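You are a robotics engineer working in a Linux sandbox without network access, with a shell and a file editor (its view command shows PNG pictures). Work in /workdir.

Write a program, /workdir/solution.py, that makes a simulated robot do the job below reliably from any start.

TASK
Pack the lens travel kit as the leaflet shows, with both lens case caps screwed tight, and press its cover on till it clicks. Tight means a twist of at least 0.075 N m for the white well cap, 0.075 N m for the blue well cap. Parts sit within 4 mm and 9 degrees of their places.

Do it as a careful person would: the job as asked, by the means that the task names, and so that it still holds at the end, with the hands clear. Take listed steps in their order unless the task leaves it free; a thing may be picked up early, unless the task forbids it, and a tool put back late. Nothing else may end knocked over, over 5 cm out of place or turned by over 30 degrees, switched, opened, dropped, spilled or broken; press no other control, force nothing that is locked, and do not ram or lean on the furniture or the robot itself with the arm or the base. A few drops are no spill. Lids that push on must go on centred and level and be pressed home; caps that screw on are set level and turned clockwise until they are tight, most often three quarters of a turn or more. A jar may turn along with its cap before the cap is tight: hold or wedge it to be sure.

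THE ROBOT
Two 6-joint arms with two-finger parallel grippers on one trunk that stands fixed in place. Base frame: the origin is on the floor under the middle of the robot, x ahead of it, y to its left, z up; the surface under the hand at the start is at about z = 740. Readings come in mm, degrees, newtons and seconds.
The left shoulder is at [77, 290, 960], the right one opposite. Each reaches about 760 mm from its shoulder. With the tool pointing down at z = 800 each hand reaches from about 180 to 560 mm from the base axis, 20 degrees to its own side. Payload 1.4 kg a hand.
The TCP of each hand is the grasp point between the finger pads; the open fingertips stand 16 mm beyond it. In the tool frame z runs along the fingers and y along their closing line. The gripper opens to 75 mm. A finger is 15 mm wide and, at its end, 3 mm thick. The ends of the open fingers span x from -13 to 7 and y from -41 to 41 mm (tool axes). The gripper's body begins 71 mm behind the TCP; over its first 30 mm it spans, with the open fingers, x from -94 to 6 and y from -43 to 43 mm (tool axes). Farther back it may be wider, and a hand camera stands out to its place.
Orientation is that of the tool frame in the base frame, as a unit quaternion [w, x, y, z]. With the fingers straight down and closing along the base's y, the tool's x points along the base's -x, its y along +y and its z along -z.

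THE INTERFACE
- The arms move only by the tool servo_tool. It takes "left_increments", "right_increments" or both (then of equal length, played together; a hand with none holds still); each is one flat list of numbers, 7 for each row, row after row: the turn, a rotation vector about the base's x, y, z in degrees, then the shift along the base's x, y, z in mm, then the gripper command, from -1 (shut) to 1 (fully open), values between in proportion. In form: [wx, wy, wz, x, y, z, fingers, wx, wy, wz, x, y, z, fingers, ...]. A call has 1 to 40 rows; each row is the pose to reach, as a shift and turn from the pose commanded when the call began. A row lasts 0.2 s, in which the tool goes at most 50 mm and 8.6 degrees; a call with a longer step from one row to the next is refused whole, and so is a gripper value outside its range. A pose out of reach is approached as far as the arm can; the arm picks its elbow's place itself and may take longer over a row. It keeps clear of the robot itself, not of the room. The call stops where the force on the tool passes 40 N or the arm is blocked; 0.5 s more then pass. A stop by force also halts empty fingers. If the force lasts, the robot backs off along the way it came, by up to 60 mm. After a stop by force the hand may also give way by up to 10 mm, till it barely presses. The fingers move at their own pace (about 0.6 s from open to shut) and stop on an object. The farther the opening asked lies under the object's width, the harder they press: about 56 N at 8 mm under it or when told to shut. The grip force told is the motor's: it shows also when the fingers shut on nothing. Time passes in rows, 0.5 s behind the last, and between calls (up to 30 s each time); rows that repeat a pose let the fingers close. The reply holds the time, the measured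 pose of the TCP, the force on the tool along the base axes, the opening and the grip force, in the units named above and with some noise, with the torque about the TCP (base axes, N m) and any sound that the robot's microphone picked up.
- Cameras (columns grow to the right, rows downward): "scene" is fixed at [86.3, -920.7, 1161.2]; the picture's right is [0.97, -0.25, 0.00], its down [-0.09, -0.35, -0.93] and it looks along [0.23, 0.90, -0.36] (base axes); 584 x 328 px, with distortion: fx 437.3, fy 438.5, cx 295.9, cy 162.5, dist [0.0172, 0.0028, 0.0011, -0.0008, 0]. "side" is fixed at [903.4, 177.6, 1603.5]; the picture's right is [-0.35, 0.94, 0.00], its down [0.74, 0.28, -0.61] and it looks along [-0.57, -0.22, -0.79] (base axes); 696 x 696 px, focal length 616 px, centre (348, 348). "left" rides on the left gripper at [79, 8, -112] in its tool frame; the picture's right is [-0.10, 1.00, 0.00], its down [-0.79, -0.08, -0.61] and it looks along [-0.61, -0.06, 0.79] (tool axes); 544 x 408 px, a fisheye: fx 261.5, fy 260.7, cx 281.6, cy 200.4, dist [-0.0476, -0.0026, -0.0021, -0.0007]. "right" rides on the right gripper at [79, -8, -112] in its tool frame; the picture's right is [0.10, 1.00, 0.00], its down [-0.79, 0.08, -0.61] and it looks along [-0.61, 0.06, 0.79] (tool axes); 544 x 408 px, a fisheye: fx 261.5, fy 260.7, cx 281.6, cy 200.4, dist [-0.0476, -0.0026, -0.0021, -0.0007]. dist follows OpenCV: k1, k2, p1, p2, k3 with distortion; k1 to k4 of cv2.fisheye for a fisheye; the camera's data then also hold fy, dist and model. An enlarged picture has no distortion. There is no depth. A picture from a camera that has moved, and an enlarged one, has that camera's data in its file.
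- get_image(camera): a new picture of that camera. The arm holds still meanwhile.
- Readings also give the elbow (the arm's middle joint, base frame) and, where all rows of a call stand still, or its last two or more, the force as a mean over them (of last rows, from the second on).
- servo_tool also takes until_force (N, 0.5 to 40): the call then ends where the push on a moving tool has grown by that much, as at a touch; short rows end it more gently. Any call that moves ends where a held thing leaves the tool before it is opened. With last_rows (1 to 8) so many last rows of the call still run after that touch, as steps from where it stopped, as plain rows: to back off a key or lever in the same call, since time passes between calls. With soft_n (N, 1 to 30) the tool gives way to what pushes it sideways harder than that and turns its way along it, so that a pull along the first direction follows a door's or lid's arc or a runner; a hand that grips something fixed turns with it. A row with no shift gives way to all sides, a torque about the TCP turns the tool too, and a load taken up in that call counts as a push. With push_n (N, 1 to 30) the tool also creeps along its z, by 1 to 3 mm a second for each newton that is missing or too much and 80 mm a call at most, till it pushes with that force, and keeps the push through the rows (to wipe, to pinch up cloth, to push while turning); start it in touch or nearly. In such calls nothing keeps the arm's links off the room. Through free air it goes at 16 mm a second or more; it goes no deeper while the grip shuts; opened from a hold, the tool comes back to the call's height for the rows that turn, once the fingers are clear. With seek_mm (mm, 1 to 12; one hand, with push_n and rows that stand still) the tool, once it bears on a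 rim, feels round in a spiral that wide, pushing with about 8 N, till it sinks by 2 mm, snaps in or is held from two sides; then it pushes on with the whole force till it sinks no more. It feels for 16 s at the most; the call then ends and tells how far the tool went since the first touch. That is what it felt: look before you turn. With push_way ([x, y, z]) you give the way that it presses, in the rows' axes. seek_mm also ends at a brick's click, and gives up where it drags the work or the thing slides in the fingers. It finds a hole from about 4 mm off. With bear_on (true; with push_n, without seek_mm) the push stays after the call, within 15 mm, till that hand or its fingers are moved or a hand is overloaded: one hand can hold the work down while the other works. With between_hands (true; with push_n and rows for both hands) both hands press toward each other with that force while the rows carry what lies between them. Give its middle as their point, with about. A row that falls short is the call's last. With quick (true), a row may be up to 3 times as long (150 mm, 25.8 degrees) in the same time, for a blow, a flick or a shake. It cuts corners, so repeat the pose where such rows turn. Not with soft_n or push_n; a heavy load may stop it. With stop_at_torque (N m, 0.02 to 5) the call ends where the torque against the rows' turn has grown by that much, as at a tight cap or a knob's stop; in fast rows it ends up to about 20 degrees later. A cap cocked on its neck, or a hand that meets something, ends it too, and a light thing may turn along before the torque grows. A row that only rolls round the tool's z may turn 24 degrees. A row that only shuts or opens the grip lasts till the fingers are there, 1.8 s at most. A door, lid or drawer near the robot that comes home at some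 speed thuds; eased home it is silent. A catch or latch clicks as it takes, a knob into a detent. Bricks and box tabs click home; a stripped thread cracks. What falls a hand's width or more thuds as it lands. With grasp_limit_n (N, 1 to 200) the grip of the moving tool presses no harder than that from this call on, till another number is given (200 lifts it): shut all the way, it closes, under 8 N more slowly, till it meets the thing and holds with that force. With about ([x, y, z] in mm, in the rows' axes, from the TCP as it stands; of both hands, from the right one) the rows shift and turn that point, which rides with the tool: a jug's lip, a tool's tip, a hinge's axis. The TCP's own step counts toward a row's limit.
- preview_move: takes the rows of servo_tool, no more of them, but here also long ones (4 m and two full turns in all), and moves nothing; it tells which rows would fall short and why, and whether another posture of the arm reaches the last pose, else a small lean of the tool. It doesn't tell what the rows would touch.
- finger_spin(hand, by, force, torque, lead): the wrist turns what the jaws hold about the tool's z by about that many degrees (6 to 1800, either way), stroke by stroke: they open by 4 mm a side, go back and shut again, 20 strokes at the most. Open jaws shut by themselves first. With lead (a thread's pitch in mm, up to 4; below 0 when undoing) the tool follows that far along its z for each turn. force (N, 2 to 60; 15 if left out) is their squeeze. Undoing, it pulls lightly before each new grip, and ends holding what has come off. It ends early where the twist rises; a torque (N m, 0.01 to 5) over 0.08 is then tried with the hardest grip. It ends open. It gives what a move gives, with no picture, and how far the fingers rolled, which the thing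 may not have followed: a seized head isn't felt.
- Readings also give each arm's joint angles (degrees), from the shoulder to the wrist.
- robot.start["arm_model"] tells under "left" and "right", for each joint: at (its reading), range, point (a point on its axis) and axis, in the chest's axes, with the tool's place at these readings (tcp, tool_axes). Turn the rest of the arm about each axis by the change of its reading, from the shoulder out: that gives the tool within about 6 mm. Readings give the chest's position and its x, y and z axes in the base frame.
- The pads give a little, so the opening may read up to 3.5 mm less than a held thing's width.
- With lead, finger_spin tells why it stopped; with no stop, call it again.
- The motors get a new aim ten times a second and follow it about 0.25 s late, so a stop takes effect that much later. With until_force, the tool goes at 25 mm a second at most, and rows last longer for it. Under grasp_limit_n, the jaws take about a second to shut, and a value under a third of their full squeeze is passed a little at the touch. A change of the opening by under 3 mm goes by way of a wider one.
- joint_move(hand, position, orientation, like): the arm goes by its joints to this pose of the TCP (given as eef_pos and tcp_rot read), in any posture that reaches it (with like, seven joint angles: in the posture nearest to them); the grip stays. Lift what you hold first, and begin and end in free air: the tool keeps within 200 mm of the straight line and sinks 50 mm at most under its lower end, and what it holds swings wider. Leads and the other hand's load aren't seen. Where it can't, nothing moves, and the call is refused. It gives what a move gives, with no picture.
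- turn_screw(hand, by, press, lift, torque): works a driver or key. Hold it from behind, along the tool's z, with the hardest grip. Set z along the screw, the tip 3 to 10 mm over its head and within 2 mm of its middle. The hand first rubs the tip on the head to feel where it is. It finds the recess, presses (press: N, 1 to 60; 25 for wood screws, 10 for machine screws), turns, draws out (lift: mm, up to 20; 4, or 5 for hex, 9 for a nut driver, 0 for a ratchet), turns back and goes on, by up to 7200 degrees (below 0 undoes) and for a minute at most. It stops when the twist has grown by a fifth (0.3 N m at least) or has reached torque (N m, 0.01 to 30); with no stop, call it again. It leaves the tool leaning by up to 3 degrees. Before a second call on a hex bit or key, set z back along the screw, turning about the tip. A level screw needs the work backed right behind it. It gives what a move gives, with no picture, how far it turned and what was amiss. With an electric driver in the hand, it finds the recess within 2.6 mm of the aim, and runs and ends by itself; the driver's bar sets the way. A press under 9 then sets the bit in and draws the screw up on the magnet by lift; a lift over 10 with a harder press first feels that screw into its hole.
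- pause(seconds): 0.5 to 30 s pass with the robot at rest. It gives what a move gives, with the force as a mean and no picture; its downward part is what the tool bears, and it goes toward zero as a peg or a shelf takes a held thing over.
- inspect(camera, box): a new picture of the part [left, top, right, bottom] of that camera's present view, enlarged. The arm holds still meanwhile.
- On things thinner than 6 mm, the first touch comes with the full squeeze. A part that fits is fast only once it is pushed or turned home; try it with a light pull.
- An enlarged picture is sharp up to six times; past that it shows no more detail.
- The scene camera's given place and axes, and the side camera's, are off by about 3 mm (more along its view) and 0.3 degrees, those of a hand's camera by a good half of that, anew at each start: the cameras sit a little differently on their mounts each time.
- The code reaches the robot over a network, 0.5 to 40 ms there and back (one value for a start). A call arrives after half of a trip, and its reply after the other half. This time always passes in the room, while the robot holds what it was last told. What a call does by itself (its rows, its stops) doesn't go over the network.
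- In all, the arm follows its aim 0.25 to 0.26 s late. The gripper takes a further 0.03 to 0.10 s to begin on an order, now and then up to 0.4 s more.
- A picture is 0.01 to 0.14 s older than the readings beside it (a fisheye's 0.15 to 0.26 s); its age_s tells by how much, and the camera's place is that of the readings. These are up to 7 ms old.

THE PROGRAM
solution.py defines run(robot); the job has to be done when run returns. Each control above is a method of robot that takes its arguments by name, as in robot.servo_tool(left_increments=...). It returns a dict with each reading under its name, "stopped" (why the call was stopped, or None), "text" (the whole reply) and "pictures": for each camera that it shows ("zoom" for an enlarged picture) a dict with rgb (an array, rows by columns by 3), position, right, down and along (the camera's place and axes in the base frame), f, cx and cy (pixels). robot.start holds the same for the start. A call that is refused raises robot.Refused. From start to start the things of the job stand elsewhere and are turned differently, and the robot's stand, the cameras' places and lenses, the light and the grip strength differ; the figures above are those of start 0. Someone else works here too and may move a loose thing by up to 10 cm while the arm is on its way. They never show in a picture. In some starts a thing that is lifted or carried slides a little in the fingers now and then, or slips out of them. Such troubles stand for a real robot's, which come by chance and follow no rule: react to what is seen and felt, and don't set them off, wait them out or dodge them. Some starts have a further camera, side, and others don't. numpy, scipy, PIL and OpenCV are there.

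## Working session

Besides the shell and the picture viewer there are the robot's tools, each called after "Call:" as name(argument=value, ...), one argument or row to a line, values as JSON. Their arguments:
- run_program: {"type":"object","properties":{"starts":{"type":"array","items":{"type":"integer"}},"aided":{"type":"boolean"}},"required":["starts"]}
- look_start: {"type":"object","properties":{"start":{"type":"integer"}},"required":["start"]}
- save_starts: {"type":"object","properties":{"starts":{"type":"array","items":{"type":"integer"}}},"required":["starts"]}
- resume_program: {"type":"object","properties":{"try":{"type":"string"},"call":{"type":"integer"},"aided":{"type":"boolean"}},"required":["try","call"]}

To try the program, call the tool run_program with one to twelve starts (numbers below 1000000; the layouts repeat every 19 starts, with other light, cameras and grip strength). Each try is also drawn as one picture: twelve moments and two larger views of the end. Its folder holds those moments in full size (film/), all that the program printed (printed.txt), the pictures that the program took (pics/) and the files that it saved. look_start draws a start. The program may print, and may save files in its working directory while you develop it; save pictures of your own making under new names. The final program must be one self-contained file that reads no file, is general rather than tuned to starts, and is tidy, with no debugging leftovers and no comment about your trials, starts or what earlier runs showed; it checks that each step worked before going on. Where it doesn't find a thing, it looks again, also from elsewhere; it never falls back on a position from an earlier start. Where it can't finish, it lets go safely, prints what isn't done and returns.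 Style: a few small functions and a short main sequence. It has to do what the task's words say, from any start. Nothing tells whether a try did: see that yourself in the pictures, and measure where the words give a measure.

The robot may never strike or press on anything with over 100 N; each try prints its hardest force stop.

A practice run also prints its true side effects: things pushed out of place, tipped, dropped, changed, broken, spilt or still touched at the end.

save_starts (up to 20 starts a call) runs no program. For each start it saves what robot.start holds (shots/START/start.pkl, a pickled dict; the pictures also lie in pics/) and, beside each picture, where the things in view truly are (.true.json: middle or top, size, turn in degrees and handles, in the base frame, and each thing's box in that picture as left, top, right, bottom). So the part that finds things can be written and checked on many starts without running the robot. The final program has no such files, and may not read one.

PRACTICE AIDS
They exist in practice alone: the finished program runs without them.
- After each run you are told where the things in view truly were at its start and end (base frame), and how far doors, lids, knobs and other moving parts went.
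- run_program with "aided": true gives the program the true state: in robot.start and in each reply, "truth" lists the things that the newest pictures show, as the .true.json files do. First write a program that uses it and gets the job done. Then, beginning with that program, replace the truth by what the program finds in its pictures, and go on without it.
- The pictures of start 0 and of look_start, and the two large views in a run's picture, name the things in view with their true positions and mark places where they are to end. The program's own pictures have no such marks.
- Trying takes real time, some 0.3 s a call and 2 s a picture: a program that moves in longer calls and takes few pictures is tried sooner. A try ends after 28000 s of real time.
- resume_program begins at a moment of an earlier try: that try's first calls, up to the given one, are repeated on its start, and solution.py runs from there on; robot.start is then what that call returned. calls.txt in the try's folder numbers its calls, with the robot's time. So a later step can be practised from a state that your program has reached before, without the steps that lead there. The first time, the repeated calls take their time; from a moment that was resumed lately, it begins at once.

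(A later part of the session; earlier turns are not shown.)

```bash
cd /workdir && cat src/p3_vision.py src/p4_hand.py
```

```text
# ---------------------------------------------------------------- seeing

FAR = 620  # From farther off, a wide picture shows too little of a part.


class View:
    """An undistorted picture from a hand's camera, with the arm's readings at that time."""

    def __init__(self, hand, picture):
        self.hand, self.q, self.play, self.gap = hand, hand.q, hand.play, hand.gap
        self.raw, self.f = picture['rgb'], picture['f']
        self.centre = np.array([picture['cx'], picture['cy']]) - 0.5
        self.refresh()

    def refresh(self):
        """Takes over the hand's newest calibration and white balance."""
        self.tool = self.hand.pose_at(self.q, self.play)
        self.pose = self.tool @ self.hand.camera
        self.rgb = cv2.GaussianBlur(np.float32(self.raw / self.hand.white), (0, 0), 0.8)
        self.hide([])

    def project(self, points):
        c = apply(inv(self.pose), points)
        return np.float32(np.clip(c[..., :2] / np.maximum(c[..., 2:], 1), -9, 9) * self.f + self.centre)

    def rays(self, pixels):
        flat = (pixels - self.centre) / self.f
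        return flat @ self.pose[:3, :2].T + self.pose[:3, 2]

    def draw(self, image, points, value):
        cv2.fillConvexPoly(image, np.int32(cv2.convexHull(self.project(points)) * 8), value, shift=3)

    def hide(self, solids):
        """Marks where the fingers and these solids may be in the way."""
        self.free = np.ones(self.rgb.shape[:2], np.uint8)
        for points in [apply(self.tool, s) for s in finger_solids(self.gap)] + solids:
            if apply(inv(self.pose), points)[:, 2].min() > 5:
                self.draw(self.free, points, 0)
        self.free = cv2.erode(self.free, None, iterations=1 + int(self.f / 150), borderValue=0)


def sample(image, pixels, mode=cv2.INTER_LINEAR):
    flat = np.float32(pixels).reshape(len(pixels), -1, 2)
    values = cv2.remap(image, flat, None, mode, borderMode=cv2.BORDER_REPLICATE)
    return values.reshape(pixels.shape[:-1] + image.shape[2:])


def likeness(rgb, paint):
    """How well colours match a paint, from 0 to 1, and how much of its hue they hold."""
    hue, saturation, value = cv2.split(cv2.cvtColor(rgb, cv2.COLOR_RGB2HSV))
    off = abs((hue - HUES[paint] + 180) % 360 - 180)
    chroma = saturation * value
    return ramp(off, 22, 11) * ramp(saturation, 0.17, 0.33) * ramp(chroma, 0.02, 0.05), chroma * ramp(off, 50, 0)


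def outline(view, solids, T):
    """Points of the thing at pose T where one paint visibly ends, their normals in the picture, and that paint."""
    labels = np.zeros(view.free.shape, np.uint8)
    points, normals, owners = [], [], []
    for corners, paint in solids:
        view.draw(labels, apply(T, corners), PAINTS.index(paint))
        pixels = view.project(apply(T, corners))
        hull = cv2.convexHull(pixels, returnPoints=False)[:, 0]
        loop = np.r_[hull, hull[0]]
        sides = np.diff(pixels[loop], axis=0)
        run = np.r_[0, np.cumsum(norm(sides) + 1e-6)]
        count = int(np.clip(run[-1] / 3, 8, 120))
        along = (np.arange(count) + 0.5) * run[-1] / count
        points.append(np.array([np.interp(along, run, c) for c in corners[loop].T]).T)
        normals.append(unit(sides[np.searchsorted(run, along) - 1, ::-1]) * [1, -1])
        owners.append(np.full(count, PAINTS.index(paint)))
    points, normals, owners = map(np.concatenate, (points, normals, owners))
    pixels = view.project(apply(T, points))
    inner, outer = (sample(labels, pixels + d * normals, cv2.INTER_NEAREST) for d in (-1.2, 2))
    keep = (inner == owners) & (outer != inner) & (owners * sample(view.free, pixels, cv2.INTER_NEAREST) > 0)
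    normals[outer > inner] *= -1
    return points[keep], normals[keep], np.maximum(inner, outer)[keep]


def edge_strength(view, pixels, normals, step, paint):
    """How strongly the paint ends at these pixels, going along the normals."""
    def colour(d):
        return sample(view.rgb, pixels + d * normals)
    if paint not in HUES:
        rise = colour(step).min(-1) - colour(-step).min(-1)
        return {'dark': rise, 'white': -rise, 'clear': abs(rise)}[paint]
    drop = likeness(colour(-step), paint)[1] - likeness(colour(step), paint)[1]
    return drop * likeness(colour(-step - 1.5), paint)[0] * (1 - likeness(colour(step + 3), paint)[0])


def trace(view, solids, T, reach):
    """Finds the edges within reach of the outline. Each gives a plane through the camera that its point lies on.

    Returns rows of: the point, the plane's normal and offset, a pixel's size there, and whether there is an edge.
    """
    points, normals, paints = outline(view, solids, T)
    rows = [np.zeros((0, 9))]
    for paint in set(paints):
        X, n = points[paints == paint], normals[paints == paint]
        pixels = view.project(apply(T, X))
        size = np.maximum(apply(inv(view.pose) @ T, X)[:, 2], 30) / view.f
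        half = np.maximum(reach / size, 2.5)[:, None, None]
        line = np.linspace(-1, 1, 25)
        strength = edge_strength(view, pixels[:, None] + half * line[:, None] * n[:, None], n[:, None],
                                 np.maximum(half / 12, 0.9), PAINTS[paint])
        best = np.clip((strength * (1 - 0.4 * line ** 2)).argmax(1), 1, 23)
        a, b, c = (strength[np.arange(len(X)), best + k] for k in (-1, 0, 1))
        peak = line[best] + np.clip((c - a) / np.maximum(4 * b - 2 * a - 2 * c, 1e-9), -1, 1) / 12
        edge = pixels + (peak * half.ravel())[:, None] * n
        plane = unit(np.cross(view.rays(edge), view.rays(edge + n[:, ::-1] * [1, -1])))
        found = b > max(0.012, (0.12 if PAINTS[paint] in HUES else 0.25) * np.percentile(b, 80))
        rows.append(np.c_[X, plane, plane @ view.pose[:3, 3], size, found])
    return np.vstack(rows)


Fit = collections.namedtuple('Fit', 'pose support count covariance')


def fit(views, solids, guess, spread, reach=5):
    """Moves a thing from its guessed pose till its outline lies on the pictures' edges.

    spread tells how well the guess is known: the turns about the thing's own axes, then the shifts along them.
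    Each picture may show the thing a little fatter or leaner, and the cameras of all but the first may be a little off.
    """
    T, flaws, axes = guess, np.zeros(4 * len(views)), block_diag(guess[:3, :3], guess[:3, :3], np.eye(4 * len(views)))
    prior = axes / np.r_[spread, 0.2, 0.001, 0.001, 0.001, [0.2, 0.5, 0.5, 0.5] * (len(views) - 1)] ** 2 @ axes.T
    for span in np.geomspace(reach, 0.7, 7):
        traces = [trace(view, solids, T, span) for view in views]
        edges = [rows[rows[:, 8] > 0] for rows in traces]
        X, plane, offset, size = np.split(np.vstack(edges)[:, :8], [3, 6, 7], axis=1)
        if len(X) < 12:
            return Fit(guess, 0, 0, np.eye(6) * 1e4)
        noise, by_view = np.hypot(0.3 * size[:, 0], 0.06), block_diag(*(rows[:, [8, 3, 4, 5]] for rows in edges))
        for _ in range(4):
            P = apply(T, X)
            miss = offset[:, 0] - by_view @ flaws - (P * plane).sum(1)
            scale = noise * max(1, 2 * np.median(abs(miss) / noise))
            weight = min(1, 30 * len(views) / len(X)) / (scale + miss ** 2 / scale / 2) ** 2
            J = np.c_[np.radians(np.cross(P - T[:3, 3], plane)), plane, by_view]
            H = J.T * weight @ J + prior
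            step = np.linalg.solve(H, J.T @ (weight * miss) + prior @ np.r_[change(T, guess), -flaws])
            T, flaws = changed(T, step[:6]), flaws + step[6:]
    count = int((abs(miss) < 3 * noise + 0.2).sum())
    return Fit(T, count / sum(map(len, traces)), count, np.linalg.inv(H)[:6, :6])


def match_kit(view, guess, reach, yaws, scales=(1,)):
    """The best match, and its score, of the kit's print within reach of the guess."""
    def grid(margin):
        x, y = np.meshgrid(np.arange(-101 - margin, 102 + margin, 2), np.arange(-71 - margin, 72 + margin, 2))
        return np.dstack([x, y, 0 * x])

    def detail(image):
        return cv2.GaussianBlur(image, (0, 0), 1.2) - cv2.GaussianBlur(image, (0, 0), 5)

    pattern = np.ones((72, 102), np.float32)
    for corners, _ in KIT_PRINT:
        cv2.fillConvexPoly(pattern, cv2.convexHull(np.int32((corners[:, :2] + [101, 71]) * 4)), 0, shift=3)
    pattern, grey, field, matches = detail(pattern), view.rgb.min(-1), grid(reach), []
    for yaw, scale in itertools.product(yaws, scales):
        T = shift(*(scale - 1) * (guess - view.pose)[:3, 3]) @ guess @ turn(z=yaw)
        scores = cv2.matchTemplate(detail(sample(grey, view.project(apply(T, field)))), pattern, cv2.TM_CCOEFF_NORMED)
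        _, score, _, (i, j) = cv2.minMaxLoc(scores)
        matches.append(Find(score, T @ shift(2 * i - reach, 2 * j - reach)))
    return surest(matches)


def paint_share(view, part, T):
    """The share of the part's painted faces, at pose T, that show that paint. A white cap has to show its letter."""
    if part.paint == 'white':
        letter, rim = (sample(view.rgb, view.project(apply(T, lathe(*((r, 11) for r in radii)))))
                       for radii in ((1, 2.5, 4, 5.5), (10.5, 12.5)))
        white, ink = np.median(rim.max(1)), letter.max(1).min()
        return ramp(ink / white, 0.93, 0.8) * ramp(np.mean(rim.min(1) > min(0.75 * white, 2 * ink)), 0.7, 1)
    mask = np.zeros_like(view.free)
    for corners, paint in part.showing:
        view.draw(mask, apply(T, corners), int(paint == part.paint))
    colours = view.rgb[cv2.erode(mask, None) & view.free > 0]
    return likeness(colours[None], part.paint)[0].mean() if len(colours) else 0


def ground_share(views, part, T):
    """The share of the ground about a part at pose T that is grey, or dark where it has to be a rack."""
    ring = apply(T, lathe((part.size[0] / 2 + 10, 12 * part.racked)))
    colours = np.vstack([sample(view.rgb, view.project(ring)) for view in views])
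    light = colours.max(1)
    return np.mean((np.ptp(colours, axis=1) < 0.04 + 0.12 * light) & (light < (0.55 if part.racked else 9)))


def paint_spots(views, paint, height, middle, reach):
    """The places at this height, within reach of middle, where the pictures agree on a small patch of a paint."""
    x, y = np.meshgrid(*(np.arange(m - r, m + r, 2.5) for m, r in zip(middle, reach)))
    field, votes, voters = np.dstack([x, y, 0 * x + height]), 0, 0.3
    for view in views:
        pixels = view.project(field)
        if paint in HUES:
            seen = sample(likeness(view.rgb, paint)[0], pixels)
            patch = cv2.GaussianBlur(seen, (0, 0), 2) - cv2.GaussianBlur(seen, (0, 0), 12)
        else:
            seen = cv2.medianBlur(sample(np.log(view.rgb.min(-1) + 0.02), pixels), 5)
            patch = cv2.morphologyEx(seen, cv2.MORPH_TOPHAT, np.ones((17, 17)))
            patch = cv2.GaussianBlur(ramp(patch, 0.05, 0.25), (0, 0), 3)
            patch -= cv2.GaussianBlur(patch, (0, 0), 8)
        weight = sample(view.free, pixels, cv2.INTER_NEAREST) * ramp(norm(field - view.pose[:3, 3]), FAR, 300)
        votes, voters = votes + weight * patch, voters + weight
    score = votes / voters
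    peaks = (score == cv2.dilate(score, np.ones((11, 11)))) & (score > 0.07)
    return field[peaks][np.argsort(-score[peaks])]


def views_of(views, point, count=4):
    """The nearest of the pictures that show this point."""
    showing = [view for view in views if norm(view.pose[:3, 3] - point) < FAR
               and sample(view.free, view.project([point]), cv2.INTER_NEAREST)[0]]
    return sorted(showing, key=lambda view: norm(view.pose[:3, 3] - point))[:count]


Find = collections.namedtuple('Find', 'score pose')


def surest(finds):
    return max(finds, key=lambda find: find.score)


def stand(views, part, guess, reach=6):
    """Fits a part that rests on the table, a tray or a rack near the guess."""
    seen = fit(views, part.showing, guess, [0.3, 0.3, 0.01 if part.turns is ROUND else 15, reach, reach, 2], reach)
    return Find(seen.support, seen.pose)


def rate(views, part, T):
    """How well each picture by itself bears out the part's outline, paint and ground at about pose T."""
    fits = [fit([view], part.showing, T, [0.3, 0.3, 1, 1, 1, 0.5], 3) for view in views]
    support = sum(seen.count for seen in fits) / (10 + sum(seen.count / max(seen.support, 0.1) for seen in fits))
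    paint = ramp(np.mean([paint_share(view, part, T) for view in views]), 0.05, 0.25 if part.racked else 0.55)
    return Find(support * paint * ramp(ground_share(views, part, T), 0.15, 0.4), T)


def search(views, part, middle=(515, -30), reach=(350, 600)):
    """All the places where these pictures show such a part, the surest first."""
    level = TRAY + 2 if part.racked else (TABLE + TRAY) / 2
    yaws = (-90,) if part.racked else (0, 90) if part.turns is ROUND else range(0, 360 // len(part.turns), 20)
    length, width, _ = np.ptp([corners for corners, paint in part.solids if paint == part.paint][0], axis=0)
    slides = [x for x in range(-21, 22, 7) if abs(x) < length / 2 - width / 4]
    finds = []
    for spot in paint_spots(views, part.paint, level + part.core[2], middle, reach)[:14]:
        near = views_of(views, spot)
        guesses = [shift(*spot) @ turn(z=yaw) @ shift(*[x, 0, 0] - part.core) for yaw in yaws for x in slides]
        guesses.sort(key=lambda T: -sum(trace(view, part.showing, T, 4)[:, 8].sum() for view in near))
        best = surest(stand(near, part, T) for T in guesses[:4])
        if best.score > 0.2:
            finds.append(rate(near, part, stand(near, part, best.pose).pose))
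    return sorted(finds, key=lambda find: -find.score)


# ---------------------------------------------------------------- moving

CRUISE = 905


class Hand:
    """One arm with its gripper and camera. Its poses are true ones, as far as the arm's errors are known."""

    def __init__(self, robot, side, sounds):
        self.robot, self.side, self.sign = robot, side, 1 if side == 'left' else -1
        self.base, self.body = np.array([60.0, 300 * self.sign, 960]), gripper_solids(self.sign)
        self.errors, self.drift, self.white = ERROR_MEAN, np.eye(4), np.full(3, 170.0)
        self.q, self.play, self.sounds = np.zeros(6), 0, sounds
        self.note(robot.start)
        self.command, self.stopped, self.opening = self.reading, True, 75
        self.lens = robot.start['pictures'][side]
        self.mount, self.mount_error = inv(self.reading) @ camera_pose(self.lens), np.eye(4)

    def note(self, reply):
        w, x, y, z = reply[self.side + '_tcp_rot']
        self.reading = pose(Rotation.from_quat([x, y, z, w]).as_matrix(), reply[self.side + '_eef_pos'])
        q = joints(self.base, self.reading)
        self.play = np.clip(self.play + (q[0] - self.q[0]) / 0.15, -1, 1)
        self.q, self.gap, self.reply, self.still = q, reply[self.side + '_finger_gap'], reply, False
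        self.sounds.append(reply.get('heard') or '')

    def pose_at(self, q, play):
        return self.drift @ true_pose(self.base, q, play, self.errors)

    @property
    def pose(self):
        return self.pose_at(self.q, self.play)

    @property
    def camera(self):
        return self.mount_error @ self.mount

    def reading_for(self, T):
        reading = T
        for _ in range(3):
            q = joints(self.base, reading)
            reading = T @ inv(self.pose_at(q, self.play)) @ forward(self.base, q)
        return reading

    def pushing(self, T, force=(0, 0, 0)):
        """The command under which the soft joints make the tool, held up at pose T, push with this force."""
        reading = self.reading_for(T)
        q = joints(self.base, reading)
        levers = np.array([(forward(self.base, q + d) - forward(self.base, q))[:3, 3] for d in np.eye(6)])
        torques = np.degrees(levers @ force) / 1000
        return forward(self.base, np.clip(q + np.degrees(torques / STIFFNESS), JOINT_LOW, JOINT_HIGH))

    def posture(self, T):
        """By how many degrees the joints stay within their limits at pose T, and the elbow's angle there."""
        q = joints(self.base, T)
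        if -8 < leeway(q) < 40:
            q = joints(self.base, self.reading_for(T))
        return min(leeway(q), INWARD_SWING + self.sign * q[0]), q[2]

    def eased(self, T, elbow=0):
        """T, with the tool leaning outwards as far as the arm needs to reach it with its elbow so bent."""
        swing = math.radians(joints(self.base, T)[0])
        leaning = (changed(T, [a * math.sin(swing), -a * math.cos(swing), 0, 0, 0, 0]) for a in range(60))
        return next((U for U in leaning if np.greater(self.posture(U), (0, elbow)).all()), T)

    def send(self, commands, **options):
        """Plays these commanded poses; tells why the arm stopped, if it did."""
        for i in range(0, len(commands), 40):
            rows = [[*change(self.command, T), self.opening / 37.5 - 1] for T in commands[i:i + 40]]
            self.note(self.robot.servo_tool(**{self.side + '_increments': np.ravel(rows).tolist()}, **options))
            if self.reply['stopped'] or 'out of reach' in self.reply['text']:
                self.command, self.stopped = self.reading, True
                return self.reply['stopped'] or 'out of reach'
            self.command = commands[i:i + 40][-1]
        return None

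    def between(self, A, B, t):
        """A pose on the straight way from A to B, as far as the arm's reach and its wrist allow."""
        qa, qb = joints(self.base, A), joints(self.base, B)
        T = pose(forward(self.base, qa + t * (qb - qa))[:3, :3], (A + t * (B - A))[:3, 3])
        drawn_in = (shift(*d * unit(self.base[:2] - T[:2, 3])) @ T for d in range(100))
        return next((U for U in drawn_in if joints(self.base, U)[2] > min(qa[2], qb[2], 40) - 2), T)

    def path(self, commands, step):
        """Rows through these commanded poses. The shoulder and elbow slow down early, or they overshoot and stick."""
        rows, ts = [], np.linspace(0, 1, 25)
        for A, B in zip([self.command] + commands, commands):
            line = [self.between(A, B, t) for t in ts]
            moves = np.array([change(*pair) for pair in zip(line, line[1:])])
            swings = abs(np.diff([joints(self.base, T)[1:3] / [1, 2] for T in line], axis=0)).max(1)
            ahead = np.cumsum(swings[::-1])[::-1] - swings / 2
            paces = [norm(moves[:, :3]) / 7.8, norm(moves[:, 3:]) / step, swings / np.minimum(0.4 + 0.45 * ahead, 5)]
            run = np.r_[0, np.cumsum(np.max(paces, axis=0) + 1e-6)]
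            rows += [self.between(A, B, t) for t in np.interp(np.linspace(0, run[-1], int(run[-1]) + 2), run, ts)[1:]]
        return rows

    def play_out(self, *commands, step):
        why = self.send(self.path(list(commands), step))
        if why:
            raise Trouble(f'the {self.side} arm was stopped: {why}')

    def move(self, *poses, step=35, elbow=0):
        self.play_out(*(self.pushing(self.eased(self.eased(T, elbow))) for T in poses), step=step)

    def rest(self):
        """Waits in free air till the arm is still. Where it rests tells the robot's own command, which stops shift."""
        for _ in range(0 if self.still else 5):
            before = self.reading
            self.note(self.robot.pause(seconds=0.5))
            if norm((self.reading - before)[:3, 3]) < 1.2:
                print('     rest', self.side, change(self.command, self.reading), 'e %.0f' % self.q[2])  #D
                off = change(self.command, self.reading)
                self.command = changed(self.command, off if self.stopped else off / max(2, norm(off[3:]) / 4))
                self.still, self.stopped = True, False
                return

    def fly(self, T, height=CRUISE):
        """Goes up and across, to above T."""
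        self.drift = np.eye(4)
        for _ in range(2):
            self.move(*(shift(z=max(0, height - end[2, 3])) @ end for end in (self.pose, T)), step=40, elbow=38)
            self.rest()
            if norm((self.pose - T)[:2, 3]) < 9:
                return

    def settle(self, T):
        """Comes down to T, again and again till the joints' friction is made up for."""
        aim = shift(z=-1.5) @ T
        for tries in range(7):
            self.move(shift(z=18) @ aim, aim, aim, step=10)
            miss = (T - self.pose)[:3, 3]
            print('     settle', miss, 'e %.0f' % self.q[2])  #D
            if norm(miss) < 1.9 + 0.2 * tries:
                return
            aim = shift(*np.clip(miss * max(0.7 - 0.15 * tries, 0.4), -5, 5)) @ aim
        if norm(miss) > 5:
            raise Trouble(f'something is in the way of the {self.side} hand')

    def grip(self, opening):
        self.opening = min(opening, 75)
        self.send([self.command] * 2)

    def look(self, points=None):
        """A picture of the room about these points, or a wide one."""
        self.rest()
        box = [110, 40, 454, 70]
        if points is not None:
            c = apply(inv(self.pose @ self.camera), points).reshape(-1, 3)
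            flat = np.clip(c[:, :2] / np.maximum(c[:, 2:], 1), -1.6, 1.6)
            middle = np.clip((flat.min(0) + flat.max(0)) / 2, -0.9, 0.9)
            half = np.clip(abs(flat - middle).max(), 0.18, 1.1)
            (left, top), (right, bottom) = fisheye(self.lens, middle + [[-half, 0], [half, 0]])
            row, left = int(np.clip((top + bottom) / 2, 10, 398)), int(np.clip(left, 0, 500))
            box = [left, row - 10, int(np.clip(right, left + 40, 544)), row + 10]
        picture = self.robot.inspect(camera=self.side, box=box)['pictures']['zoom']
        self.reading = camera_pose(picture) @ inv(self.mount)
        self.q = joints(self.base, self.reading)
        return View(self, picture)

    def sight_fingers(self, views):
        """Learns how the camera sits on the gripper, from pictures that show the open fingers."""
        for view in views:
            view.pose = self.mount
            view.free[:] = 0
            view.free[:int(view.project([6, 0, -22])[1])] = 1
        fingers = [(solid, 'dark') for solid in finger_solids(75)]
        self.mount_error = inv(fit(views, fingers, np.eye(4), [0.01, 0.01, 0.01, 1.5, 1.5, 2]).pose)


def camera_pose(picture):
    axes = np.array([picture['right'], picture['down'], picture['along']]).T
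    return pose(Rotation.from_matrix(axes).as_matrix(), picture['position'])


def fisheye(lens, flat):
    """The pixels that a fisheye lens gives to points on the plane at unit depth."""
    angle = np.arctan(norm(flat))[:, None]
    bent = angle * (1 + angle ** [2, 4, 6, 8] @ np.array(lens['dist']))[:, None]
    return unit(flat) * bent * [lens['f'], lens['fy']] + [lens['cx'], lens['cy']]


class Kit:
    """The kit's base. Each sight of it tells where it is and refines the arms' errors, by a Kalman filter."""

    def __init__(self, hands, T):
        self.hands = hands
        self.state = np.r_[ERROR_MEAN, ERROR_MEAN, T[:2, 3], heading(T)]
        self.covariance = np.diag(np.r_[ERROR_SPREAD, ERROR_SPREAD, 50, 50, 20] ** 2)

    @staticmethod
    def pose_of(state):
        return shift(state[-3], state[-2], PLATE) @ turn(z=state[-1])

    @property
    def pose(self):
        return self.pose_of(self.state)

    def sight(self, view, guess):
        """Tells whether this picture shows the kit near the guess; if so, its camera's pose is set right by it."""
        seen = fit([view], KIT_BASE, guess, [3, 3, 3, 20, 20, 20], reach=3)
        if seen.support < 0.7:
            guess = match_kit(view, guess, 40, range(-9, 10, 3), (0.94, 1, 1.06)).pose
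            seen = max(seen, fit([view], KIT_BASE, guess, [5, 5, 5, 30, 30, 30]), key=lambda f: f.count)
        print('     kit', view.hand.side, '%.2f' % seen.support, seen.count, change(self.pose, seen.pose))  #D
        if seen.support < 0.6 or seen.count < 90:
            return False
        self.update(view, seen)
        view.pose = self.pose @ inv(seen.pose) @ view.pose
        return True

    def whiteness(self, view):
        """The colour of the white top in a picture that has sighted the kit."""
        spots = apply(self.pose, [[x, y, 0] for x in (-98, -54, -5, 70, 98) for y in (-26, -6, 28, 68)])
        return np.percentile(sample(view.raw, view.project(spots)), 70, axis=0)

    def update(self, view, seen):
        hand, in_tool = view.hand, inv(view.tool) @ seen.pose
        first = 23 * self.hands.index(hand)

        def miss(state):
            tool = true_pose(hand.base, view.q, view.play, state[first:first + 23])
            return change(self.pose_of(state), tool @ in_tool)

        now = miss(self.state)
        H = np.zeros((6, len(self.state)))
        for i in [*range(first, first + 23), -3, -2, -1]:
            H[:, i] = (now - miss(self.state + 0.01 * np.eye(len(self.state))[i])) / 0.01
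        noise = seen.covariance + np.diag(np.repeat([0.08, 0.4], 3) ** 2 + (0.02 * now) ** 2)
        if now @ np.linalg.solve(H @ self.covariance @ H.T + noise, now) > 25:
            self.covariance[-3:, -3:] += np.diag(now[[3, 4, 2]] ** 2 + 1) * 10
        gain = self.covariance @ H.T @ np.linalg.inv(H @ self.covariance @ H.T + noise)
        self.state, self.covariance = self.state + gain @ now, self.covariance - gain @ H @ self.covariance
        for hand, errors in zip(self.hands, self.state[:46].reshape(2, 23)):
            hand.errors = errors
```

```bash
cd /workdir && cat src/p5_bench.py && cat t15.py
```

```text
# ---------------------------------------------------------------- the bench

# Places to look from: x, y, z, and the tool's roll, outward lean and turn.
STATIONS = {'right': [(450, -50, 950, 10, 28, 20), (450, -250, 950, 0, 25, -10), (560, -380, 950, 0, 38, 10),
                      (450, -480, 950, -10, 25, 40), (270, -480, 950, 0, 0, -20), (270, -280, 950, 0, 5, 25),
                      (290, -70, 950, 0, 0, -20)],
            'left': [(420, 80, 950, -10, 25, -20), (520, 260, 950, 0, 30, 10), (440, 400, 950, 10, 20, -35),
                     (300, 400, 950, 0, 0, -20), (290, 140, 950, 0, 0, 25)]}
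FIRST_STATIONS = [(420, -20, 950, 10, 25, 20), (350, 0, 960, 0, 15, 0), (450, 0, 970, 0, 35, 0)]
KIT_STATIONS = [(-90, 60, 900, 0, 0, -40), (-20, 20, 900, -12, 30, -80), (-30, 0, 885, 12, 20, 30),
                (-40, 20, 885, 0, 10, 85)]
SIDESTEPS = [(0, 0, 0, 0, 0, 0), (-30, -50, -30, 0, 0, 30), (50, 30, -20, 0, 5, -30)]


def station(hand, x, y, z, roll, outward, spin):
    return shift(x, y, z) @ turn(z=bearing([x, y, z] - hand.base)) @ turn(roll, -outward) @ turn(z=spin) @ DOWN


class Bench:
    """The two hands, and what they have seen on the table."""

    def __init__(self, robot):
        self.sounds = []
        self.hands = [Hand(robot, side, self.sounds) for side in ('right', 'left')]
        self.parts, self.spares = leaflet_parts(), spare_parts()
        self.kit, self.tray, self.working, self.rounds = None, None, self.hands[1], 0

    def parking(self, hand):
        """Where an idle hand waits: aside, with its camera overlooking the kit."""
        x, y = self.kit.pose[:2, 3] if self.kit else (430, 30)
        place = np.array([300, y + 330 * hand.sign, 970])
        spin = np.clip(bearing([x, y, 0] - place) - bearing(place - hand.base), -75, 75)
        return station(hand, *place, 0, 0, spin) @ turn(y=-52)

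    def use(self, hand):
        """Makes room for a hand."""
        idle, self.working = self.working, hand
        if idle is not hand:
            idle.fly(self.parking(idle))

    def visit(self, hand, stations):
        self.use(hand)
        for place in stations:
            hand.fly(station(hand, *place), 885)
            yield hand.look()

    def find_kit(self):
        for view in self.visit(self.hands[0], FIRST_STATIONS):
            score, T = match_kit(view, shift(430, 30, PLATE), 200, range(0, 360, 5))
            if score > 0.4:
                self.kit = Kit(self.hands, T)
                return
        raise Trouble("the kit's base is not in sight")

    def kit_stations(self, hand):
        x, y = self.kit.pose[:2, 3]
        return [(x + dx, y + dy * hand.sign, *rest) for dx, dy, *rest in KIT_STATIONS]

    def calibrate(self, hand):
        """Learns the errors of an arm and its camera from sights of the kit; tells how many it got."""
        corners, sights = apply(self.kit.pose, KIT_CORNERS), 0
        wide, close = zip(*((view, hand.look(corners)) for view in self.visit(hand, self.kit_stations(hand))))
        hand.sight_fingers(wide)
        for view in close:
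            view.refresh()
            if self.kit.sight(view, self.kit.pose):
                hand.white, sights = self.kit.whiteness(view), sights + 1
        return sights

    def look_round(self):
        """Looks over the table, each time from other places. Each loose part gets the surest place that is vacant."""
        sidestep, finds = SIDESTEPS[self.rounds % len(SIDESTEPS)], {}
        self.rounds += 1
        hands = self.working, self.other_hand(self.working)
        views = [view for hand in hands for view in self.visit(hand, np.add(STATIONS[hand.side], sidestep))]
        earlier = {part: part.pose for part in self.parts + self.spares if not part.packed}
        for part in earlier:
            part.pose, part.showing = None, sunk(part.solids, 12 * part.racked)
        for part in sorted(earlier, key=lambda part: -part.size.max()):
            if part.name not in finds:
                finds[part.name] = search(views, part)
                print('  find', part.name, *['%.2f %s' % (s, T[:3, 3].round()) for s, T in finds[part.name][:6] if s > 0.2])  #D
            places = [T for score, T in finds[part.name] if score > 0.4]
            places += [T for other, T in earlier.items() if other.name == part.name and T is not None]
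            part.pose = next((T for T in places if self.vacant(part, T)), None)
        self.find_tray(views)

    def find_tray(self, views):
        """Fits the rim of the tray under the tool rack; the mirror and the tube in that rack tell about where it is."""
        mirror, tube = (part for part in self.parts if part.solids is MIRROR or part.solids is TUBE)
        if all(part.pose is not None and not part.packed for part in (mirror, tube)):
            along = bearing((mirror.pose - tube.pose)[:, 3]) - 90
            self.tray = shift(*tube.pose[:2, 3], TABLE) @ turn(z=along) @ shift(-40, 13)
        if self.tray is not None:
            near = views_of(views, self.tray[:3, 3], 6)
            seen = fit(near, TRAY_RIM, self.tray, [0.01, 0.01, 3, 10, 10, 0.01], 10)
            print('  find tray %.2f' % seen.support, change(self.tray, seen.pose))  #D
            self.tray = seen.pose if seen.support > 0.4 else self.tray

    def find(self, part):
        for _ in SIDESTEPS:
            if part.pose is None:
                self.look_round()
        if part.pose is None:
            raise Trouble(f'cannot find the {part.name}')

    def survey(self):
        """Finds the kit, the arms' errors and the parts."""
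        for _ in range(3):
            self.find_kit()
            if all(self.calibrate(hand) > 2 for hand in self.hands):
                break
        else:
            raise Trouble("the kit's base cannot be measured")
        for part in self.parts:
            self.find(part)

    def others(self, part):
        return [other for other in self.parts + self.spares if other is not part and other.pose is not None]

    def vacant(self, part, T):
        taken = [(other.pose, other.size + 30 * (part.racked and other.racked)) for other in self.others(part)]
        taken.append((self.kit.pose, KIT_SIZE))
        return all(np.any(abs(apply(inv(U) @ T, part.core)[:2]) > size[:2] / 2 + 4) for U, size in taken)

    def other_hand(self, hand):
        return self.hands[hand is self.hands[0]]

    def look_at(self, hand, part, T, screens=()):
        """A close picture of a part at about pose T."""
        corners = apply(T, np.vstack([corners for corners, _ in part.solids]))
        view = hand.look(corners[:, None] + block((20, 20, -10), (20, 20, 10)))
        nearer = [other for other in self.others(part)
                  if norm((other.pose - view.pose)[:2, 3]) < norm((T - view.pose)[:2, 3]) and other.solids is not CASE]
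        view.hide([hull for other in nearer for hull in other.hulls(other.pose)] + list(screens))
        return view

    def sight_kit(self, hand, screens=(), guess=None):
        """Looks at the kit and sets the hand's pose right by it; tells whether it was in sight."""
        guess = self.kit.pose if guess is None else guess
        packed = [part for part in self.parts if part.packed]
        view = hand.look(apply(guess, KIT_CORNERS))
        view.hide([hull for part in packed for hull in part.hulls(guess @ part.seat)] + list(screens))
        if not self.kit.sight(view, guess):
            return False
        hand.drift = view.pose @ inv(hand.pose @ hand.camera) @ hand.drift
        for part in packed:
            part.pose = self.kit.pose @ part.seat
        return True

    def follow_kit(self, hand, screens=()):
        """Makes sure of the kit's place. If it is gone from there, each hand looks for it round about."""
        if self.sight_kit(hand, screens):
            return
        for watcher in (hand, self.other_hand(hand)):
            guess = match_kit(watcher.look(), self.kit.pose, 130, range(-60, 65, 5)).pose
            if self.sight_kit(watcher, screens, guess) or self.sight_kit(watcher, screens):
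                return
        raise Trouble("the kit's base is not in sight")

    def obstacles(self, part):
        """The trunk, the other parts, the tray and its rack, the leaflet behind it, the kit and the table."""
        x, y = self.tray[:2, 3]
        walls = [(4, 238, 10, -157.5, 0), (4, 238, 10, 157.5, 0), (318, 4, 10, 0, -117.5), (318, 4, 10, 0, 117.5),
                 (40, 220, 18, 40, 0), (318, 238, 2, 0, 0)]
        hulls = TRUNK + [hull for other in self.others(part) for hull in other.hulls(other.pose)]
        hulls += [apply(self.tray, block((w, d, h), x=dx, y=dy)) for w, d, h, dx, dy in walls]
        hulls.append(np.array([[x + dx, y + dy, TABLE + h] for dy in (88, 560) for dx, h in ((165, 0), (340, 280))]))
        return hulls + [apply(self.kit.pose, block((*KIT_SIZE[:2], -3))), block((4000, 4000, TABLE - 2))]


# t15.py : compares choices among the candidate in-hand fits
from t12 import *
O=[o for f in sorted(glob.glob('tmp/h_0*.pkl')) for o in pickle.load(open(f,'rb'))]
def err(o,held): h=o['home'][0];return (inv(h['seat'])@h['tool']@held)[:3,3]
def key(o): return (o['name'] if 'cap' in o['name'] else o['name'].split()[-1])+('W' if o['gap']>25 and 'cap' not in o['name'] else '')
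def choose(o,k,ratio=1.2,k2=None,first=1):
    C=o['c'][k];a=max(C[:first],key=lambda c:c['count']);b=max(o['c'][k2 or k],key=lambda c:c['count'])
    if len(o['pts'])>1 and o['pts'][1]>15 and b['count']>ratio*a['count'] and b['support']>a['support']+.08: a=b
    return a['held'] if a['support']>.4 else o['held0']
M={'nom':lambda o:o['held0'],'old':lambda o:o['old']}
for k in [(1,1),(1.5,1),(2.5,2)]:
    M['%g-'%k[0]]=lambda o,k=k:choose(o,k,99);M['%g'%k[0]]=lambda o,k=k:choose(o,k,1.15,(2.5,2))
if __name__=='__main__':
  for ax in (2,1,0):
    print('axis',ax,'sd/max',list(M))
    for n in sorted({key(o) for o in O}):
        S=[o for o in O if key(o)==n and o['home']];r=[]
        for f in M.values():
            e=np.array([err(o,f(o))[ax] for o in S]);e-=np.median(e)*(ax==2);r.append('%.1f/%.1f'%(np.sqrt((e**2).mean()),abs(e).max()))
        print('%-10s%4d'%(n,len(S)),*r)
```

```bash
cd /workdir && cat src/p6_plan.py && cat src/p2_models.py
```

```text
# ---------------------------------------------------------------- choosing a grip

# tool is the tool's pose on the part once the jaws have closed, reach that before.
Grip = collections.namedtuple('Grip', 'hand tool reach width')
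Plan = collections.namedtuple('Plan', 'cost grip stopover')
TILTS = (*range(-40, 70, 5), 68, 71, 73, 75)
SWEEP_SLOPES = (10, 13, 15, 18, 23)
CAP_PRESS = 10  # N; keeps the lens case wedged in its pocket while a cap is turned


def tool_on_part(hold, azimuth, tilt):
    """The tool's pose on a part: its pads on an upright line, the lowest fingertip corner at the hold's height."""
    height = hold.tips + hold.bite * math.cos(math.radians(tilt)) + 6.5 * abs(math.sin(math.radians(tilt)))
    return shift(hold.x, 0, height) @ turn(z=azimuth) @ turn(y=-tilt) @ DOWN @ shift(0.5, 0, hold.bite - 16)


def turned(costs, angle):
    """The costs of the grips if the part stands turned by this angle."""
    return np.roll(costs, -angle // ROUND.step, axis=-1)


class Planner:
    """Weighs the grips on one part by how well the arms reach them and how clear they stay of other things."""

    def __init__(self, bench, part):
        self.bench, self.part = bench, part
        around = np.r_[np.arange(0, 360, 7.5) + heading(bench.kit.pose), np.arange(0, 360, 90) + heading(bench.tray)]
        self.ways = np.array([[math.cos(a) * math.cos(b), math.sin(a) * math.cos(b), math.sin(b)]
                              for a in np.radians(around) for b in np.radians([0, 10, 20, 32, 45, 60, 75, 90])])
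        self.extents = np.array([(hull @ self.ways.T).max(0) for hull in bench.obstacles(part)])
        self.idle = {hand: bench.parking(bench.other_hand(hand)) for hand in bench.hands}

    def clearances(self, hulls):
        """How far these solids stay from each obstacle, if they come from above."""
        nearest = (np.array(hulls) @ self.ways.T).min(1)
        return (nearest[:, None] - self.extents).max(2).min(0)

    def cost(self, hand, T, width, slack=5, lift=25, bend=36):
        """Grows near the joints' limits, other things and the idle hand; a stretched arm is hard to steer."""
        room, elbow = hand.posture(T)
        above, elbow = np.minimum(hand.posture(shift(z=lift) @ T), (room, elbow)) if room > 0 else (0, 0)
        if above <= 0:
            return np.inf
        solids = finger_solids(width, slack) + hand.body
        clear = self.clearances(apply(T, solids))
        if T[0, 3] < 350:  # The robot keeps its commands off the trunk, and the trunk must not hide the part.
            command = hand.pushing(T, [0, 0, -CAP_PRESS * self.part.inserted])
            sight = np.r_[block((2, 2, -112), x=79, y=8 * hand.sign), block((2, 2, 0))]
            clear = np.r_[clear, self.clearances([*apply(command, solids), apply(T, sight)])[:len(TRUNK)]]
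        apart = norm((T - self.idle[hand])[:2, 3])
        failures = sum(failed is hand and norm((U - T)[:2, 3]) < 30 and np.trace(U[:3, :3].T @ T[:3, :3]) > 2.8
                       for failed, U in self.part.failures)
        margins = np.r_[room / 1.5, 1 + room / 6, (elbow - bend) / 6,
                        np.minimum(clear, clear / 2.5), (apart - 130) / 15]
        return 10 * np.exp(-margins).sum() + 15 * failures

    def costs(self, T, taking, turns=(0,)):
        """Each grip's cost, by hand, hold, tilt and azimuth, to take or leave the part at T in any of these turns."""
        table = np.full((2, len(self.part.holds), len(TILTS), len(ROUND)), np.inf)
        for index in np.ndindex(table.shape):
            hold = self.part.holds[index[1]]
            if any((ROUND[index[3]] - angle) % 360 in hold.bearings for angle in turns):
                hand, tool, reach, width = self.grip(index)
                cost = self.cost(hand, T @ reach, width, 11, bend=28) if taking else self.cost(hand, T @ tool, width)
                table[index] = cost + (TILTS[index[2]] / 35) ** 2 + hold.risk
        return table

    def grip(self, index):
        """A part taken by an almost level tool is put down leaning a little, so that the camera stays off the tray."""
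        hold, tilt = self.part.holds[index[1]], TILTS[index[2]]
        tool, reach = (tool_on_part(hold, ROUND[index[3]], angle) for angle in (min(tilt, 68), tilt))
        return Grip(self.bench.hands[index[0]], tool, turn(z=hold.skew) @ reach, hold.width)

    def cheapest(self, costs):
        return self.grip(np.unravel_index(costs.argmin(), costs.shape))

    def picks(self):
        """The costs where the part stands. If it seems to stand a little too high, so do the things about it."""
        return self.costs(shift(z=np.clip(TRAY - self.part.pose[2, 3], -3, 0)) @ self.part.pose, True)

    def places(self):
        """The costs at the seat, where the camera of a steeply tilted tool sees little of the kit."""
        costs = self.costs(self.bench.kit.pose @ self.part.seat, False) + (np.array(TILTS)[:, None] / 48) ** 8
        costs[:, [hold.risk >= RISKY for hold in self.part.holds]] = np.inf
        return np.min([turned(costs, angle) for angle in self.part.turns], axis=0)

    def stopovers(self):
        """Free places on the tray where the part can be set down and gripped anew."""
        room = lathe((norm(self.part.size[:2]) / 2, 4))
        spots = [self.bench.tray @ shift(x, y, TRAY - TABLE) for x in (-105, -35, 110) for y in (-65, 0, 65)]
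        return [T for T in spots if not self.part.racked and self.clearances([apply(T, room)]).min() > 4]

    def plan(self):
        """The best grip that takes the part to its seat, or first to a stopover if that is much easier."""
        picks, places = self.picks(), self.places()
        plans = [Plan((picks + places).min(), self.cheapest(picks + places), None)]
        for spot in self.stopovers() if plans[0].cost > picks.min() + places.min() + 10 else []:
            costs = self.costs(spot, False, ROUND)
            for angle in ROUND:
                there, on = picks + turned(costs, angle), turned(costs, angle) + places
                plans.append(Plan(there.min() + on.min() + 10, self.cheapest(there), spot @ turn(z=angle)))
        return min(plans, key=lambda plan: plan.cost)

    def sweep(self, place):
        """The best grip and stroke to sweep a thing at this place nearer with the part's flat side.

        The part swings from the wrist, so low that the thing does not tip. The stroke's poses count from the place.
        """
        picks, width, sweeps = self.picks(), self.part.size[0], [(np.inf, None, None)]
        for index, side, slope, angle in itertools.product(np.argwhere(picks < 50), (-1, 1), SWEEP_SLOPES, FLAT):
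            grip = self.grip(index)
            wrist = turn(z=bearing(place[:3, 3] - grip.hand.base)) @ shift(-180, -30 * side, 3)
            swings = [wrist @ turn(z=side * swing) for swing in range(0, 41, 10)]
            blade = shift(200 - width) @ turn(y=-slope) @ shift(width / 2) @ turn(z=angle)
            stroke = [T @ blade @ grip.tool for T in swings]
            clear = self.clearances([apply(place @ T, lathe((40, 0), x=185, y=20 * side)) for T in swings[3:]])
            cost = max(self.cost(grip.hand, place @ T, grip.width, 0, bend=28) for T in stroke[::2])
            cost += 10 * np.exp(-clear[:-1] / 5).sum() + (slope / 15) ** 6
            sweeps.append((picks[tuple(index)] + cost, grip, stroke))
        return min(sweeps, key=lambda sweep: sweep[0])

    def best_seat(self, grip, held):
        """The seat, in the turn that the hand best brings the held part to."""
        return min((self.part.seat @ turn(z=angle) for angle in self.part.turns),
                   key=lambda seat: self.cost(grip.hand, self.bench.kit.pose @ seat @ inv(held), grip.width))

    def opening(self, width, T):
        """The jaws' opening, at tool pose T, that leaves the most room to both the part and its neighbours."""
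        def crowding(slack):
            clear = self.clearances(apply(T, finger_solids(width, slack)))
            return np.exp(-np.r_[clear, slack / 2] / 2.5).sum()
        return width + min(range(6, 20, 2), key=crowding)


def share_out(bench, name):
    """Of the loose parts of this name, gives each seat the one that is best brought there."""
    alike = [part for part in bench.others(None) if part.name == name and not part.packed]
    if len(alike) < 2:
        return
    planners = [Planner(bench, part) for part in alike]
    picks, places = [(planner.picks(), planner.part.pose) for planner in planners], [p.places() for p in planners]
    best = min(itertools.permutations(picks),
               key=lambda order: sum(min((pick + place).min(), 1e3) for (pick, _), place in zip(order, places)))
    for part, (_, T) in zip(alike, best):
        part.pose = T


# ---------------------------------------------------------------- what the things look like

def lathe(*rings, x=0, y=0):
    """Corners of a round solid through rings of (radius, height)."""
    angles = np.linspace(0, 2 * np.pi, 48, endpoint=False)
    return np.array([[x + r * math.cos(a), y + r * math.sin(a), z] for r, z in rings for a in angles])


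def block(*levels, x=0, y=0, bevel=0):
    """Corners of a square solid through levels of (width, depth, height)."""
    return np.unique([[x + i * (w / 2 - b), y + j * (d / 2 - bevel + b), z]
                      for w, d, z in levels for i in (-1, 1) for j in (-1, 1) for b in (0, bevel)], axis=0)


def sunk(solids, depth):
    """What shows of painted solids that stand in a hole."""
    return [(np.maximum(corners, [-np.inf, -np.inf, depth]), paint) for corners, paint in solids
            if corners[:, 2].max() > depth]


TABLE, TRAY, PLATE = 740, 744, 764
KIT_SIZE = np.array([216, 156, 24])
KIT_CORNERS = block((220, 160, -24), (220, 160, 0))
HUES = {'red': 0, 'orange': 22, 'brown': 25, 'yellow': 48, 'green': 130, 'teal': 180, 'blue': 218, 'violet': 265,
        'purple': 275, 'pink': 342}
PAINTS = ['none', 'clear', 'dark', 'white', *HUES]
RINGS = [(-78, 48, 18.2), (-33, 48, 18.2), (12, 48, 18.2), (52, 48, 15.2), (86, 52, 11.1), (86, 16, 10.1)]
COLUMN = [(18, 38, 12), (4, 29, 8), (-16, 29, 8), (-36, 29, 8), (-56, 29, 8), (-66, 30, 6)]
FIELDS = [(x, *field) for x in (-78, -30) for field in COLUMN] + [(42, 16, 51, 6), (30, -10, 37, 13)]
KIT_PRINT = ([(lathe((r, 0), x=x, y=y), 'dark') for x, y, r in RINGS]
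             + [(block((w, d, 0), x=x, y=y), 'dark') for x, y, w, d in FIELDS])
KIT_BASE = [(block((215.8, 155.9, -23), (215.8, 155.9, -10.8), bevel=1), 'teal'),
            (block((210, 150, -10), (210, 150, 0)), 'none'), (block((204, 144, 0), bevel=2.3), 'white'), *KIT_PRINT]
FINGER = [(16, -7, 2.5), (1, -22, 4.9), (-14, -37, 8.2), (-29, -53, 14.8), (-54, -97, 24)]


def finger_solids(gap, slack=0):
    """The room that the fingers sweep as they open from gap by slack, from cuts of (z, back edge, thickness)."""
    return [np.array([[x, side * (gap / 2 + y), z] for z, back, thick in cuts
                      for x in (back, 6) for y in (0, thick + slack / 2)])
            for cuts in zip(FINGER, FINGER[1:]) for side in (-1, 1)]


def gripper_solids(sign):
    """The gripper's body, the wrist, the camera and its bracket."""
    return [block((100, 86, -54), (100, 86, -101), x=-44), block((60, 60, -101), (60, 60, -240), x=-44),
            block((30, 28, -106), (30, 28, -136), x=87, y=8 * sign), block((100, 24, -110), (100, 24, -128), x=35)]


TRUNK = [block((254, 854, 857), x=40), lathe((59, 1100), x=60, y=-300), lathe((59, 1100), x=60, y=300)]


def blister(paint):
    return [(block((16, 6, 0), (27.6, 6.7, 6), (27.6, 6.7, 42), (25.6, 6.7, 44.8), (20, 6, 45.8), bevel=0.3), paint)]


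def bottle(paint, radius=14, label=16, shoulder=44, neck=9.7):
    return [(lathe((radius - 1.5, 0), (radius, 1.5), (radius, label)), 'clear'),
            (lathe((radius, label), (radius, shoulder - 2)), paint),
            (lathe((radius, shoulder - 2), (radius, shoulder), (neck, shoulder + 4)), 'clear'),
            (lathe((neck, shoulder + 4), (neck, shoulder + 24), (neck - 1.3, shoulder + 26)), paint)]


def cap(paint):
    return [(lathe((16.15, 0), (16.15, 10), (15.3, 11)), 'clear' if paint == 'white' else paint),
            (lathe((16.15, 10), (15.3, 11)), paint)]


CASE = [(block((78.2, 32.4, 7.3)), 'white'), (lathe((12.8, 7.3), (12.8, 17.8), x=-23), 'clear'),
        (lathe((12.8, 7.3), (12.8, 17.8), x=23), 'blue')]
MIRROR = [(block((44, 4, 0), (50, 5, 4), (50, 5, 63), (48, 4, 64), bevel=0.4), 'blue')]
WIPES = [(block((36, 12, 0), (36, 12, 57), bevel=0.4), 'brown')]
TUBE = [(lathe((6, 0), (7, 1.5), (7, 50)), 'clear'), (lathe((7, 50), (7, 65), (6, 66)), 'pink')]
WAND = [(lathe((5, 0), (6, 1.5), (6, 38), (3.2, 46)), 'red'), (lathe((2.3, 46), (2.3, 51)), 'clear'),
        (lathe((2.3, 51), (5.1, 57)), 'clear')]
HANDLE = [(block((55, 15, 73), (55, 15, 86.4), (50.4, 10.4, 88.7), bevel=2.2), 'teal')]
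TRAY_RIM = [(block((318, 238, 0), (318, 238, 10.5), bevel=5), 'dark')]
SHELL = [(block((212, 152, 0), (212, 152, 73)), 'clear')]


ROUND, FLAT, EDGE, DIAGONAL = range(0, 360, 15), (0, 180), (90, 270), (45, 135, 225, 315)
RISKY = 10  # Holds of this cost and over only serve to fetch a part nearer.

# A way to hold a part: the fingertips' height, its width there, the bearings of the tool's x, a cost, the place
# along the part, how far the fingertips reach past that place, and how far the closing jaws turn the part.
Hold = collections.namedtuple('Hold', 'tips width bearings risk x bite skew', defaults=(ROUND, 0, 0, 6, 0))


def bottle_holds(height, width):
    """All but the first are for the end of the arm's reach, where the camera comes close to the table."""
    return [Hold(height - below, width, risk=risk, bite=bite)
            for below, bite, risk in ((19, 6, 0), (11, 3, 5), (9, 0, 12))]


class Part:
    """A thing to pack: its looks, where it is held and where it goes. Its frame stands at its foot.

    core is a point that shows its paint from all sides; seat is its place, from the middle of the kit's top;
    turns are those it may sit in; snug marks the axes along which it has no bevel to lead it into its seat.
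    """

    def __init__(self, name, solids, paint, core, size, seat, holds, turns=(0,), snug=(0, 0), racked=False,
                 fastening=None):
        self.name, self.solids, self.paint, self.core, self.size = name, solids, paint, np.array(core), np.array(size)
        self.seat, self.holds, self.turns, self.snug, self.racked = shift(*seat), holds, turns, np.array(snug), racked
        self.fastening, self.showing, self.pose, self.failures = fastening, sunk(solids, 12 * racked), None, []
        self.inserted = self.packed = False

    def hulls(self, T):
        return [apply(T, corners) for corners, _ in self.showing + SHELL * (self.solids is HANDLE)]


def leaflet_parts():
    """The parts in the leaflet's order."""
    parts = [Part('lens case', CASE, 'blue', (23, 0, 14), (79, 33, 18), (52, -48, -6),
                  [Hold(10, 26, x=-23), Hold(10, 26, x=23)], snug=(1, 1))]
    for paint, x in (('white', 29), ('blue', 75)):
        parts.append(Part(paint + ' cap', cap(paint), paint, (0, 0, 10), (32.5, 32.5, 11), (x, -48, 4),
                          [Hold(2.5, 32), Hold(5, 32, DIAGONAL, 3), Hold(7, 32, risk=20)], ROUND, fastening='thread'))
    for (paint, x), y in itertools.product((('blue', -78), ('purple', -30)), (4, -16, -36, -56)):
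        parts.append(Part(paint + ' blister', blister(paint), paint, (0, 0, 43), (28, 7, 46), (x, y, -17),
                          [Hold(29, 7, FLAT, abs(a), skew=a) for a in (0, -6, 6)] + [Hold(27, 28, EDGE, 1)],
                          snug=(0, 1), racked=True))
    parts += [Part('mirror', MIRROR, 'blue', (0, 0, 63), (50, 5, 64), (42, 16, -18),
                   [Hold(45, 5, FLAT), Hold(45, 50, EDGE, 1)], snug=(0, 1), racked=True),
              Part('wipes', WIPES, 'brown', (0, 0, 54), (36, 12, 57), (30, -10, -18),
                   [Hold(39, 12, FLAT), Hold(39, 36, EDGE, 1)]
                   + [Hold(46, 33, FLAT, 15, skew=a) for a in (-45, -25, 25, 45)]
                   + [Hold(45, 12, FLAT, RISKY, x) for x in (-12, 12)], FLAT, snug=(1, 1)),
              Part('tweezers tube', TUBE, 'pink', (0, 0, 59), (14, 14, 66), (86, 52, -18),
                   [Hold(48, 14)], ROUND, snug=(0, 1), racked=True),
              Part('wand', WAND, 'red', (0, 0, 28), (12, 12, 57), (86, 16, -18), [Hold(23, 12)], ROUND, racked=True)]
    for name, paint, x in (('solution', 'violet', -78), ('saline', 'green', -33), ('cleaner', 'orange', 12)):
        parts.append(Part(name + ' bottle', bottle(paint), paint, (0, 0, 61), (28, 28, 70), (x, 48, -18),
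                          bottle_holds(70, 19.5), ROUND))
    parts.append(Part('drops bottle', bottle('yellow', 11, 6, 34, 6.6), 'yellow', (0, 0, 52), (22, 22, 60),
                      (52, 48, -18), bottle_holds(60, 13.2), ROUND))
    parts.append(Part('cover', HANDLE, 'teal', (0, 0, 82), (212, 152, 73), (0, 0, -10),
                      [Hold(75.5, 16.5, FLAT), Hold(75.5, 56.5, EDGE, 1)], FLAT, fastening='click'))
    return parts


def spare_parts():
    """The things that stay in their rack."""
    return [Part('green blister', blister('green'), 'green', (0, 0, 43), (28, 7, 46), (0, 0, 0), [], racked=True)
            for _ in range(2)]
```

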